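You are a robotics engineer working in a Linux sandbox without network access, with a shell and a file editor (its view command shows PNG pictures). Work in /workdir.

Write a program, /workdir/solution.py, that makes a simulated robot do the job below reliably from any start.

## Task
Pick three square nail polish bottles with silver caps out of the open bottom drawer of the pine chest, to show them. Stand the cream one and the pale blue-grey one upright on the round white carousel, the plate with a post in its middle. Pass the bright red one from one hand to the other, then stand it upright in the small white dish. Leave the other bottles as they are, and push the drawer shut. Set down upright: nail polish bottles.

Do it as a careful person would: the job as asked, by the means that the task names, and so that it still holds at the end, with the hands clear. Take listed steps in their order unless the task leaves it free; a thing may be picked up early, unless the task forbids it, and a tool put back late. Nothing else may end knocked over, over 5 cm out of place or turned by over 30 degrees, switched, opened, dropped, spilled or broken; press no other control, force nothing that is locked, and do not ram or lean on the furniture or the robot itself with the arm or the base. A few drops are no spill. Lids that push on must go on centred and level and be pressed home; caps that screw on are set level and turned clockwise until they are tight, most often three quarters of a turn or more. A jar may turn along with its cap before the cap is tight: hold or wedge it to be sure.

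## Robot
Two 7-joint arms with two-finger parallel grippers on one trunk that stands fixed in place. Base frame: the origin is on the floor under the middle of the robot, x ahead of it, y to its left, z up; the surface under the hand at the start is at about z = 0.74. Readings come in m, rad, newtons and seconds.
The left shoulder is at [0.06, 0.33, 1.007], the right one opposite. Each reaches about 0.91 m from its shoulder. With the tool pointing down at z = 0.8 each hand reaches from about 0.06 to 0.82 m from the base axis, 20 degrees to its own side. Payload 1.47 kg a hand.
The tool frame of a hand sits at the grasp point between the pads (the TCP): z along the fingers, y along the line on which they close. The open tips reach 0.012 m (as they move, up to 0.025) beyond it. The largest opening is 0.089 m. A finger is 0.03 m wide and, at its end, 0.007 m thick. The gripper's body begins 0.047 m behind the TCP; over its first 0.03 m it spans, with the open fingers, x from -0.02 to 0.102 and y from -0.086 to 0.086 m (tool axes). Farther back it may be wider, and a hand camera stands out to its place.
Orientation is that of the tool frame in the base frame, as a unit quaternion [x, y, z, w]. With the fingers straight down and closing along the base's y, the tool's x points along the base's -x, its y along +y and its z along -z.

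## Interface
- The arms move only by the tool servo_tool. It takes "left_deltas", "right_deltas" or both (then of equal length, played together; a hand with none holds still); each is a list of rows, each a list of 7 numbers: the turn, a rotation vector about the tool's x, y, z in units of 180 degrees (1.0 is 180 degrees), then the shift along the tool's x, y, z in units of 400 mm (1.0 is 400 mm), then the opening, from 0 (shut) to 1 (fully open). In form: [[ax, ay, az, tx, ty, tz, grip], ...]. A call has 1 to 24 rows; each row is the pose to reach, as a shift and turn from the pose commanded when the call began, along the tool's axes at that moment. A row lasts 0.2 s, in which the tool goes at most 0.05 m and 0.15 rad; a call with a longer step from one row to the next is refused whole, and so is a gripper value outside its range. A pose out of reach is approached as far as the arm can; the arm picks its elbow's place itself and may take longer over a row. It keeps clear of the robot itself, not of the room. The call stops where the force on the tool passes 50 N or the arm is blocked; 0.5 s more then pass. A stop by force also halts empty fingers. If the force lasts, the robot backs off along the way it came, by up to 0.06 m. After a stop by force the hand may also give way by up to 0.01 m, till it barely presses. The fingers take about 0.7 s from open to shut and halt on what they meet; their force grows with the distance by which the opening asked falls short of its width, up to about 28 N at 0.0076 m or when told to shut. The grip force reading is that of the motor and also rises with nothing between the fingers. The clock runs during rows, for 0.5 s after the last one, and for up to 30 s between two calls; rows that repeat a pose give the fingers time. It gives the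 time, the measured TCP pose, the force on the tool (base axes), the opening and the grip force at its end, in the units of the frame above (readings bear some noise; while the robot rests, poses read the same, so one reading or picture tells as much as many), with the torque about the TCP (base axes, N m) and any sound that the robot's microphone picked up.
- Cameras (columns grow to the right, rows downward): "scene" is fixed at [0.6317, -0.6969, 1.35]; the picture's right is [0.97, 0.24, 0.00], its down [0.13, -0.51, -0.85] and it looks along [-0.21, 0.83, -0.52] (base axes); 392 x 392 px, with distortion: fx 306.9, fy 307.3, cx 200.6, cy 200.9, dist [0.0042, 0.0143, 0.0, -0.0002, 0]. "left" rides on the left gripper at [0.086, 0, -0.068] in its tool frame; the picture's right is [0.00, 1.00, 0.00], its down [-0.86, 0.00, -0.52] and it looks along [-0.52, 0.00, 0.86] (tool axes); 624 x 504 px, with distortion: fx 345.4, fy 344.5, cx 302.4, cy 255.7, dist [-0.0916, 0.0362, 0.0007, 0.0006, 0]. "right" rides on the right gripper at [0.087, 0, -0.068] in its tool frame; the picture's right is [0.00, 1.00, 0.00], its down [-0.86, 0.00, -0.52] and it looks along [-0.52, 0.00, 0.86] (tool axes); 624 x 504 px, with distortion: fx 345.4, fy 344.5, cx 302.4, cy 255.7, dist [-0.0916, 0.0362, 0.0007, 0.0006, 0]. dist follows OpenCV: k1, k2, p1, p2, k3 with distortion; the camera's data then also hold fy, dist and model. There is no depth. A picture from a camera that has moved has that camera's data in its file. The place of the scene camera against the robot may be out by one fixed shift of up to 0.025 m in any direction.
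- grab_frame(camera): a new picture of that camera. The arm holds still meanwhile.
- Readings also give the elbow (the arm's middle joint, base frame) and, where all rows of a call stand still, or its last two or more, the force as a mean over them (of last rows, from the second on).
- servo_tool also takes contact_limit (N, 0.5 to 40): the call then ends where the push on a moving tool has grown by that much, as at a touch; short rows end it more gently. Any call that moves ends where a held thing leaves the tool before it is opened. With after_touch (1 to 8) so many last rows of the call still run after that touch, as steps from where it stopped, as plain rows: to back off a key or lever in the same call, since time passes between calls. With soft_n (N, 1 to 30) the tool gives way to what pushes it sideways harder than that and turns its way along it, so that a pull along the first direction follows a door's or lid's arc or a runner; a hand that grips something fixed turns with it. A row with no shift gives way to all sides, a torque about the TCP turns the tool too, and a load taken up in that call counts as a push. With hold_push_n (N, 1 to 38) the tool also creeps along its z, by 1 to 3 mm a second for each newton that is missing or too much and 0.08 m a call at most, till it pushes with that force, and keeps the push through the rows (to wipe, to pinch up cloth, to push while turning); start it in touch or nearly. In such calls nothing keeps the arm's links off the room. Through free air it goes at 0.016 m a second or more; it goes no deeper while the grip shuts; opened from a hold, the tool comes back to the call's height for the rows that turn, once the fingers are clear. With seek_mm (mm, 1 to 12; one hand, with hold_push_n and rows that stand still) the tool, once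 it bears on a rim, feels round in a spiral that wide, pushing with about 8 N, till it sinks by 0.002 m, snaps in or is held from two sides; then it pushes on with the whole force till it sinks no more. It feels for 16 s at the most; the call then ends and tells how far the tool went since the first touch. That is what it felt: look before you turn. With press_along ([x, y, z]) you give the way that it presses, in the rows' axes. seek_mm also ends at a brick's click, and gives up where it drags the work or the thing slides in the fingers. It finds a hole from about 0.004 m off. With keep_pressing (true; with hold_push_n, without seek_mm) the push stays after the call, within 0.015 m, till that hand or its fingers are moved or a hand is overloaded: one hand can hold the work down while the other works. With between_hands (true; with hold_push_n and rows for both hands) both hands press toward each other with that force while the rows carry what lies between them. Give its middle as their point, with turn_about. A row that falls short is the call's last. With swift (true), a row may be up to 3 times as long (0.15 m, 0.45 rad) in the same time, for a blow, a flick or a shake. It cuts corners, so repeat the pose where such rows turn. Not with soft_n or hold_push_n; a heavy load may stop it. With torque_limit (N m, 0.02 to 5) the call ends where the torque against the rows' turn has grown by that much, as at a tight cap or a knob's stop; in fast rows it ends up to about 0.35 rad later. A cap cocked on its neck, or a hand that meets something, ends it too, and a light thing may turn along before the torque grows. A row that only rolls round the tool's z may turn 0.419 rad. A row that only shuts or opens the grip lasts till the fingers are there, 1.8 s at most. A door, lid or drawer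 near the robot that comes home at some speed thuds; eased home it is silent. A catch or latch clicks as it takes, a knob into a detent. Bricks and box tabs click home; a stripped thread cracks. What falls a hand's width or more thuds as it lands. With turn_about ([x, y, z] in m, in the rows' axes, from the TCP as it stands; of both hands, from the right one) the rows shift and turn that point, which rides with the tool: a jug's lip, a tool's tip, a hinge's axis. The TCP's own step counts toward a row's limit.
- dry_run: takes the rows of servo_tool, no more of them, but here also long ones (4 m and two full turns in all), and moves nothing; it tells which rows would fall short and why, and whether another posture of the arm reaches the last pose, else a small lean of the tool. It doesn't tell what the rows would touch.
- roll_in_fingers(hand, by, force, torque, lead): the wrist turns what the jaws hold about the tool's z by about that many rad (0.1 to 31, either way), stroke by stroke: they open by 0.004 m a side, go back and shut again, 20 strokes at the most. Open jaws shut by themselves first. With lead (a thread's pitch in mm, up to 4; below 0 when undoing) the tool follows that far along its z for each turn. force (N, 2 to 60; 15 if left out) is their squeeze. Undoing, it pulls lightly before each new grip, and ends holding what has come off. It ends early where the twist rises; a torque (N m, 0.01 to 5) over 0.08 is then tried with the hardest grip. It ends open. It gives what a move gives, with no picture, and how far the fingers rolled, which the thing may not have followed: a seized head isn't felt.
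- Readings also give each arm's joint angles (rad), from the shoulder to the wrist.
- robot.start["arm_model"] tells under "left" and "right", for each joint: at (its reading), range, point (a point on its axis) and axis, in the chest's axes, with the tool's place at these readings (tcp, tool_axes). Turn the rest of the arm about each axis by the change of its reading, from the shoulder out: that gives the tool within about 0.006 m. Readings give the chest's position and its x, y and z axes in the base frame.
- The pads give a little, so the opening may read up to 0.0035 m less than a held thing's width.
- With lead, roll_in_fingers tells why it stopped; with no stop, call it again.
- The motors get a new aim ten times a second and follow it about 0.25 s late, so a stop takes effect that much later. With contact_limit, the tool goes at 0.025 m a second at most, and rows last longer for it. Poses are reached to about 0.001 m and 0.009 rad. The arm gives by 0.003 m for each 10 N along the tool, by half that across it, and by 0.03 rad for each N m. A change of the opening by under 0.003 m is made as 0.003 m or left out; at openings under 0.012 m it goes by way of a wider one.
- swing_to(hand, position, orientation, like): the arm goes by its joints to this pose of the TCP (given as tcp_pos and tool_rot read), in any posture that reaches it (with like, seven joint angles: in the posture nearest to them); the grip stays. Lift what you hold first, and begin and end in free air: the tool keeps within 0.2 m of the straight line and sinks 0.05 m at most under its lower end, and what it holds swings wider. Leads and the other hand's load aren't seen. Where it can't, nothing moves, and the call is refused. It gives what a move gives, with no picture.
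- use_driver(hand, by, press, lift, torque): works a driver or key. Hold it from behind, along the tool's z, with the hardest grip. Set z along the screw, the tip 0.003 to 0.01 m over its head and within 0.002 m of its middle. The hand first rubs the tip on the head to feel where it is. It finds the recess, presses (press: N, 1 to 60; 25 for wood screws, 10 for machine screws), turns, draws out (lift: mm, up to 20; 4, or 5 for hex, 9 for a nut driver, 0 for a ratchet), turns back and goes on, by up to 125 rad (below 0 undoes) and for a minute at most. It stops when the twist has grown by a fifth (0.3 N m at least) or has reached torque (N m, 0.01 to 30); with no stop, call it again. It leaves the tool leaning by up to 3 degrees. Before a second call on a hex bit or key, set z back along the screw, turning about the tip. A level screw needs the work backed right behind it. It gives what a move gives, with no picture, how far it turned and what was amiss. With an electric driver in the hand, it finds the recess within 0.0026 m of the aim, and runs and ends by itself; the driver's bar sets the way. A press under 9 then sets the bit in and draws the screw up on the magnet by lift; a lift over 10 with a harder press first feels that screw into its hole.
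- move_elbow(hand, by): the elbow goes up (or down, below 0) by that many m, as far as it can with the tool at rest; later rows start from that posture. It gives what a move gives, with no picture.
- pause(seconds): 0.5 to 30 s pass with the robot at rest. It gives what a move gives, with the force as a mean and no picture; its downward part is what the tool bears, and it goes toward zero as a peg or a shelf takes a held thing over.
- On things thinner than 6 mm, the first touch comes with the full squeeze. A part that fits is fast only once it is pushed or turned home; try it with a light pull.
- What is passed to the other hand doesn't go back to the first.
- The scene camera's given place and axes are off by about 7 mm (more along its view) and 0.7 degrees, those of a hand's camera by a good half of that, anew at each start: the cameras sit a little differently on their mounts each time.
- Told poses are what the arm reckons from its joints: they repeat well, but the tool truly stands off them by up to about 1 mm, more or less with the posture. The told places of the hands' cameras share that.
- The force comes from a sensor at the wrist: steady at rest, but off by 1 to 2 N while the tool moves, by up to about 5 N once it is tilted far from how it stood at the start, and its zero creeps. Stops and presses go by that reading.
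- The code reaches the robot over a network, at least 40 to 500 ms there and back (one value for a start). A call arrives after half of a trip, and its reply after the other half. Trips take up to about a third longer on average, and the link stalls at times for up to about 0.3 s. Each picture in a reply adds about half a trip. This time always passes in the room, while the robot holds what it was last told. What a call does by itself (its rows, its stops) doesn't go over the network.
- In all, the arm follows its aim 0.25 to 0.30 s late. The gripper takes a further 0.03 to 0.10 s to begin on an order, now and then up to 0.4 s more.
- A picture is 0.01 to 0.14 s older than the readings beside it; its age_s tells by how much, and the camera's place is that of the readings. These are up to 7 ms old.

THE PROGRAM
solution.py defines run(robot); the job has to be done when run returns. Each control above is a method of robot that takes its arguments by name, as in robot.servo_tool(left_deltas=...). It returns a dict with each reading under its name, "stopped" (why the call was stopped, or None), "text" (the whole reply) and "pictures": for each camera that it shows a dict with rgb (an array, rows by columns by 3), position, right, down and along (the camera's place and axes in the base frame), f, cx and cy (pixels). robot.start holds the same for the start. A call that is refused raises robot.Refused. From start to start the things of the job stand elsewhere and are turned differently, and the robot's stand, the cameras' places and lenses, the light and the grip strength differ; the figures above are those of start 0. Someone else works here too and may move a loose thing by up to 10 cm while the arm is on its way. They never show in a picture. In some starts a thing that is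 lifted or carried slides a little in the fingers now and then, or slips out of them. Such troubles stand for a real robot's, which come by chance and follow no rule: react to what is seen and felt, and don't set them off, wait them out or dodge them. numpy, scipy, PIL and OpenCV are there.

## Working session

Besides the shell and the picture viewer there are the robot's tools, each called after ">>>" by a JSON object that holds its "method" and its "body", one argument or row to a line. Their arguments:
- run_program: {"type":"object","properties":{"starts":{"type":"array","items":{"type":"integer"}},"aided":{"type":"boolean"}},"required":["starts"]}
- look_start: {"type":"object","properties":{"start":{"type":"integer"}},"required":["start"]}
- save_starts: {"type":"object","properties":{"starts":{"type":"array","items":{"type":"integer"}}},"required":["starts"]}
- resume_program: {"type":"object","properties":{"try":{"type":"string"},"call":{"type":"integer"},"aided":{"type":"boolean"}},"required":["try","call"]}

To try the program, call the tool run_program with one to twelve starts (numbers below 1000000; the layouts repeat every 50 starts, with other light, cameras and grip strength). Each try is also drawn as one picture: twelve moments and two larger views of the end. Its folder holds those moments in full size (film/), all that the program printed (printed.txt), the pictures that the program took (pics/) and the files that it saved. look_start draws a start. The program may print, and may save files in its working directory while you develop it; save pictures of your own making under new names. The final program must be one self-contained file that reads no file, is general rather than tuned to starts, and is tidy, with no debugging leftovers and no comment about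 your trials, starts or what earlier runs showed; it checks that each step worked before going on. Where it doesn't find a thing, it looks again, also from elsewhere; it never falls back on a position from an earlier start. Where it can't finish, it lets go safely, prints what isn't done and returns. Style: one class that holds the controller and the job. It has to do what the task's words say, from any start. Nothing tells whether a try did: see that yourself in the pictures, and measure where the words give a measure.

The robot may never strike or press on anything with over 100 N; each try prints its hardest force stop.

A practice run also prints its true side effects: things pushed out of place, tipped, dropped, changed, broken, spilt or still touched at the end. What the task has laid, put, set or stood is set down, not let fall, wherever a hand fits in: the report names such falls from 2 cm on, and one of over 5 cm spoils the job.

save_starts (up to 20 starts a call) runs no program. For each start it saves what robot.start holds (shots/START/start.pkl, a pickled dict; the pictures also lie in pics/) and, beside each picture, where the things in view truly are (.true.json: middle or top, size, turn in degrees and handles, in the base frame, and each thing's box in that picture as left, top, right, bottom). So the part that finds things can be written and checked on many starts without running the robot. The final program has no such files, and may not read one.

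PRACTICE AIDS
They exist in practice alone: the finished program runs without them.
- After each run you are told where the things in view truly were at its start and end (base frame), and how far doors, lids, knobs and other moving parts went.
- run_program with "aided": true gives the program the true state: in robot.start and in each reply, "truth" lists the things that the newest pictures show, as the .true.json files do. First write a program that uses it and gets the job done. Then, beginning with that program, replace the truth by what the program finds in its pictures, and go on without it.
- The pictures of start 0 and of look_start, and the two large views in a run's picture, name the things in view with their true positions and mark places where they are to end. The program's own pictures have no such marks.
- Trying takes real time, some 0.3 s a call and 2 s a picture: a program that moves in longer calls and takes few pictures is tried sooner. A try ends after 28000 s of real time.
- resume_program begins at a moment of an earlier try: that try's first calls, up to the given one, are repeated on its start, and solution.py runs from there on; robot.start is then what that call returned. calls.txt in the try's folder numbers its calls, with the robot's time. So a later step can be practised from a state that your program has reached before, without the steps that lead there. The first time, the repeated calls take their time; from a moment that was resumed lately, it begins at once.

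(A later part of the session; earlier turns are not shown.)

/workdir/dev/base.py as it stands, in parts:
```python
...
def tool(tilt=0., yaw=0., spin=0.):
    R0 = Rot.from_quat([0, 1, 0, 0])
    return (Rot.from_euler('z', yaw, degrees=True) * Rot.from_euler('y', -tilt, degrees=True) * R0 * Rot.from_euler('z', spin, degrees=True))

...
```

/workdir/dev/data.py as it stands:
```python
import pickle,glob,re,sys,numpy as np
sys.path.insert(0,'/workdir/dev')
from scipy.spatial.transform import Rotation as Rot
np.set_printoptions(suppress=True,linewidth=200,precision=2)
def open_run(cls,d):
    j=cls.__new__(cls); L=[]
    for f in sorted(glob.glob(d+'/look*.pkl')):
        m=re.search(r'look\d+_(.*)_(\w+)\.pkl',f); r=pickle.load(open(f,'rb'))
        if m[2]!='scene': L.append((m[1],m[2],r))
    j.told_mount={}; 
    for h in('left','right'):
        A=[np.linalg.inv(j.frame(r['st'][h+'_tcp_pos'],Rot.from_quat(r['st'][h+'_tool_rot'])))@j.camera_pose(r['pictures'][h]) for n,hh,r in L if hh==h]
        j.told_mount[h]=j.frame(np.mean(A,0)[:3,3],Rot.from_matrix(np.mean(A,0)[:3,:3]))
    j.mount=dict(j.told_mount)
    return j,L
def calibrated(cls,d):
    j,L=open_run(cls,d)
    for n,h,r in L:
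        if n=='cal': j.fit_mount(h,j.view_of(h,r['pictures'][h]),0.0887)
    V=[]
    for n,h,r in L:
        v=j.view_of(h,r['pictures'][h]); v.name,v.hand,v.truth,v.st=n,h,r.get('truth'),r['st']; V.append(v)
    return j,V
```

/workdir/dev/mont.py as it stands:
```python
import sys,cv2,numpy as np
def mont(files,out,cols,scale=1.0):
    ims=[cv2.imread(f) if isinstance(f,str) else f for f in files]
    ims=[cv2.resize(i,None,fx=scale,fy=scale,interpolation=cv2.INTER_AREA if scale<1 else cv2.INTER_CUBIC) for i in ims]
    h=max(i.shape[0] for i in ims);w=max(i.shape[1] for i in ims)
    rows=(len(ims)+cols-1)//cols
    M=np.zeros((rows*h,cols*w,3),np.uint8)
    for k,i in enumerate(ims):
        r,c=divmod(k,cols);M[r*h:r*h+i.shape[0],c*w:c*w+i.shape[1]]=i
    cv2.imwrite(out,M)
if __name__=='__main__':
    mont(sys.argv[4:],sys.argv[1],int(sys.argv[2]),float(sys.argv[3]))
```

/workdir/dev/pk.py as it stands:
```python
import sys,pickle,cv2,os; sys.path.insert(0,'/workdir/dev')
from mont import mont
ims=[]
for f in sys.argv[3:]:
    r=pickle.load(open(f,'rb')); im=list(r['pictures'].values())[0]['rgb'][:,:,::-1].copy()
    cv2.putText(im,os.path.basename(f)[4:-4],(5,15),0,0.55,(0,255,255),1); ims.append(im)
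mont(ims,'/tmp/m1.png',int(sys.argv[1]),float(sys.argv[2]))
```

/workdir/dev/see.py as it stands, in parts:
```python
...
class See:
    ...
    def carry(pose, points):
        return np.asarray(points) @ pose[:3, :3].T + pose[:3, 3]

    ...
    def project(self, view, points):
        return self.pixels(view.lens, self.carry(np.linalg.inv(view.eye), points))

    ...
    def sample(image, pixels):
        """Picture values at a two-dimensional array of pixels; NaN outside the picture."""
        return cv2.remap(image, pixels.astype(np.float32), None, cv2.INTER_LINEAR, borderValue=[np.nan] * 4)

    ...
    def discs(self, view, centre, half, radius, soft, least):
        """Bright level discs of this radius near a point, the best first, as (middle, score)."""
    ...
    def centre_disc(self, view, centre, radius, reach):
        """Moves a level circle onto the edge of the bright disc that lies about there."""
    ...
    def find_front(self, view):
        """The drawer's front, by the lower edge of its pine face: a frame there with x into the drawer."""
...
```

```bash
cd /workdir; ls runs/008_start9 | tr '\n' ' '; grep -h -o "stopped in row.*" runs/008_start9/calls.txt | head -2; python3 dev/pk.py 4 0.75 runs/008_start9/look*{low,ho0,ho_,dish,placed,end}*.pkl runs/008_start12/look*dish*.pkl; python3 - <<'E'
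import sys; sys.path.insert(0,'/workdir/dev')
from data import *; from see import *
for d in sorted(glob.glob('runs/008_*')):
    j,V=calibrated(See,d); T=V[0].truth
    dish=np.array([t for t in T if t['name']=='trinket dish'][0]['centre']); car=np.array([t for t in T if t['name']=='polish carousel'][0]['top'])
    o=d[-7:]
    for v in V:
        if v.name in('low','dish','placed'):
            c,z,r=(car,0.776,0.084) if v.name=='low' else (dish,0.764,0.0535)
            ds=j.discs(v,[c[0],c[1],z],0.12,r,0.02,0.2); g=[(j.centre_disc(v,p,r,3),s) for p,s in ds if np.linalg.norm((p-c)[:2])<0.01]; b=[s for p,s in ds if np.linalg.norm((p-c)[:2])>0.01]
            o+=' %s %d/%d'%(v.name,g[0][1]*100 if g else 0,max(b,default=0)*100)+(str(np.round((g[0][0]-c)[:2]*1000).astype(int)) if g else '')
    Hv=[v for v in V if v.name=='hover']
    print(o,'dy',[round((Hv[i+1].tool[1,3]-Hv[i].tool[1,3])*1000,1) for i in(0,2,4)])
E
```

```text
calls.txt film film.png log.txt look01_cal_right.pkl look02_cal_left.pkl look03_table_right.pkl look04_front_left.pkl look05_survey_left.pkl look06_survey_left.pkl look07_survey_left.pkl look08_survey_left.pkl look09_hover_left.pkl look10_hover_left.pkl look11_lift_left.pkl look12_low_left.pkl look13_hover_left.pkl look14_hover_left.pkl look15_lift_left.pkl look16_low_left.pkl look17_hover_left.pkl look18_hover_left.pkl look19_lift_left.pkl look20_ho0_right.pkl look21__scene.pkl look22_ho_left.pkl look23_ho3_right.pkl look24_dish_right.pkl look25_placed_right.pkl look26_end_left.pkl pics printed.txt solution.py truthlog.pkl start11 low 38/26[-7  0] low 36/23[-4 -2] dish 25/34[1 1] placed 66/34[0 1] dy [np.float64(0.8), np.float64(-0.3), np.float64(0.2)]
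start12 low 37/30[-8 -3] low 31/20[-5 -5] dish 26/33[1 0] placed 66/34[0 0] dy [np.float64(0.3), np.float64(0.5), np.float64(-0.5)]
start13 low 35/28[-7 -2] low 29/0[-4 -4] dish 28/27[0 0] placed 71/23[0 1] dy [np.float64(0.3), np.float64(0.2), np.float64(0.1)]
start15 low 38/27[-5  0] low 33/25[-2 -2] dish 0/33 placed 64/36[0 1] dy [np.float64(-0.2), np.float64(0.7), np.float64(-0.1)]
start16 low 37/0[ 1 -1] low 0/0 dish 32/40[0 0] placed 62/35[0 0] dy [np.float64(0.1), np.float64(0.0), np.float64(-0.2)]
start17 low 47/29[-4  0] low 47/23[ 0 -1] dish 28/29[-2  1] placed 69/27[0 0] dy [np.float64(-0.1), np.float64(0.0), np.float64(-0.2)]
_start8 low 45/24[-3 -1] low 35/24[-1 -3] dish 37/31[0 0] placed 63/25[-1  0] dy [np.float64(-0.3), np.float64(0.3), np.float64(0.2)]
_start9 low 39/28[-8 -4] low 32/20[ 0 -4] dish 29/25[-2  1] placed 67/22[0 0] dy [np.float64(-0.4), np.float64(0.1), np.float64(0.2)]
```

View /tmp/m1.png

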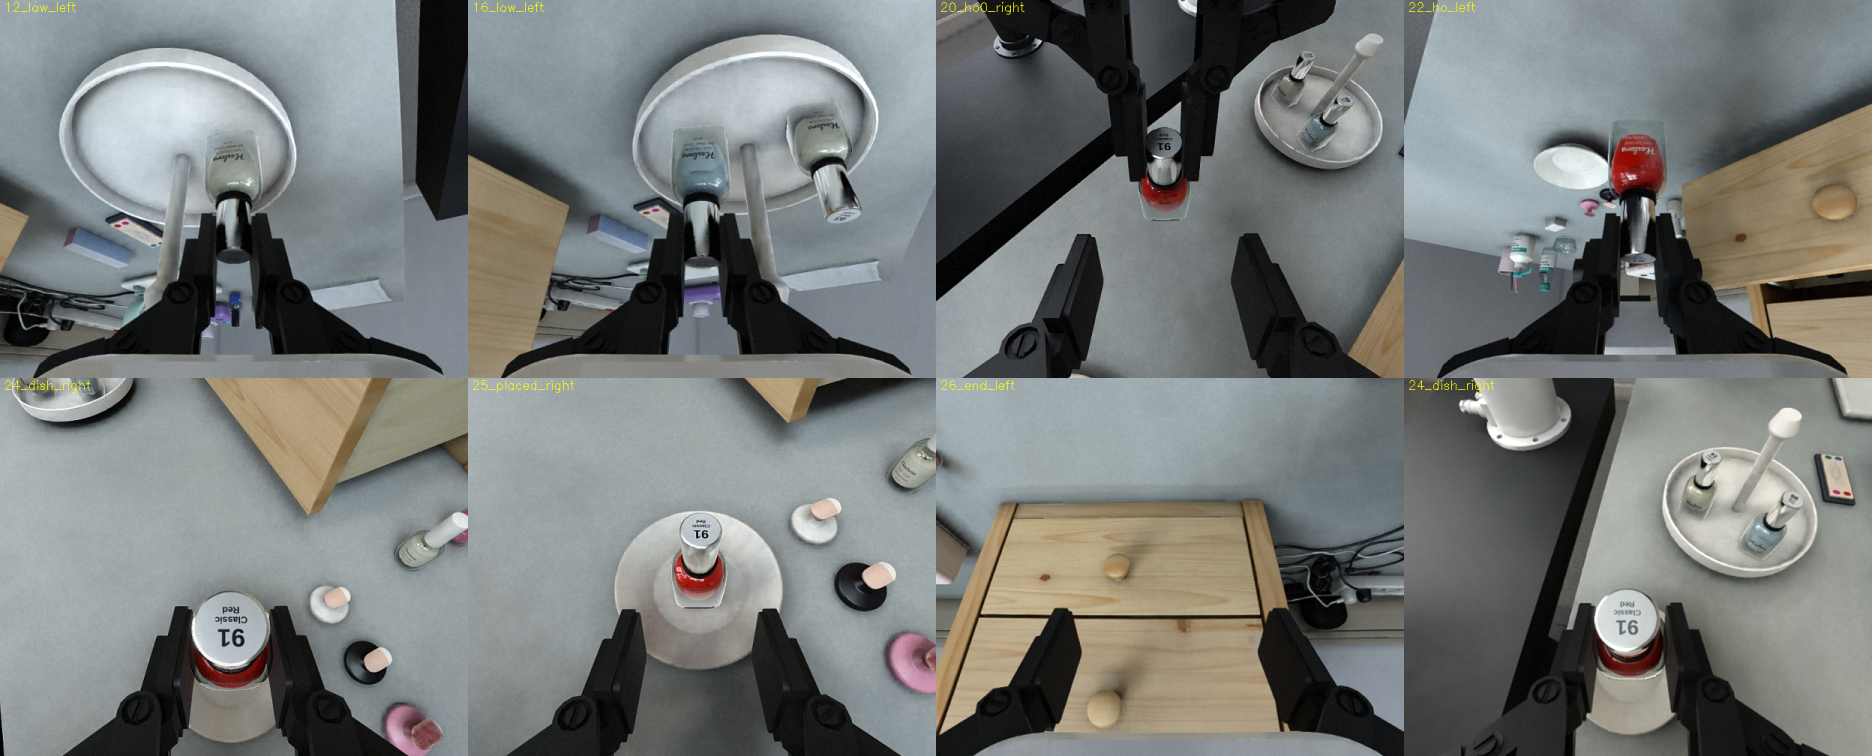

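```bash
cd /workdir; python3 - <<'E'
import sys; sys.path.insert(0,'/workdir/dev')
from data import *; from see import *
import warnings; warnings.simplefilter('ignore')
for d in sorted(glob.glob('runs/008_*')):
    j,V=calibrated(See,d); s,D=j.find_front(V[3]); o=d[-7:]+' %.0f'%(D[0,3]*1000)
    for v in V[3:6]:
        x,y=np.mgrid[0.05:0.34:0.001,-0.13:0.131:0.01]
        c=j.sample(v.rgb,j.project(v,j.carry(D,np.stack([x,y,0*x+0.149],-1))))
        w=np.log((c[...,0]+5)/(c[...,2]+5)); wood=((w>0.2)&(w<0.9)&(c[...,1]>60)).astype(np.float32)
        pr=wood.mean(1); k=np.convolve(pr,np.r_[np.ones(15),-np.ones(15)]/15,'same')[15:-15]
        o+=' | %s %.0f (%.2f)'%(v.name,(x[15+k.argmax(),0]+D[0,3])*1000,k.max())
    print(o)
E
```

```text
start11 528 | front 787 (0.18) | survey 784 (0.62) | survey 784 (0.77)
start12 524 | front 778 (0.15) | survey 782 (0.53) | survey 783 (0.71)
start13 524 | front 779 (0.19) | survey 782 (0.53) | survey 782 (0.49)
start15 526 | front 783 (0.18) | survey 785 (0.68) | survey 784 (0.77)
start16 526 | front 781 (0.07) | survey 784 (0.60) | survey 784 (0.65)
start17 528 | front 826 (0.04) | survey 786 (0.57) | survey 786 (0.76)
_start8 530 | front 790 (0.15) | survey 788 (0.54) | survey 788 (0.57)
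_start9 524 | front 779 (0.14) | survey 784 (0.53) | survey 783 (0.59)
```

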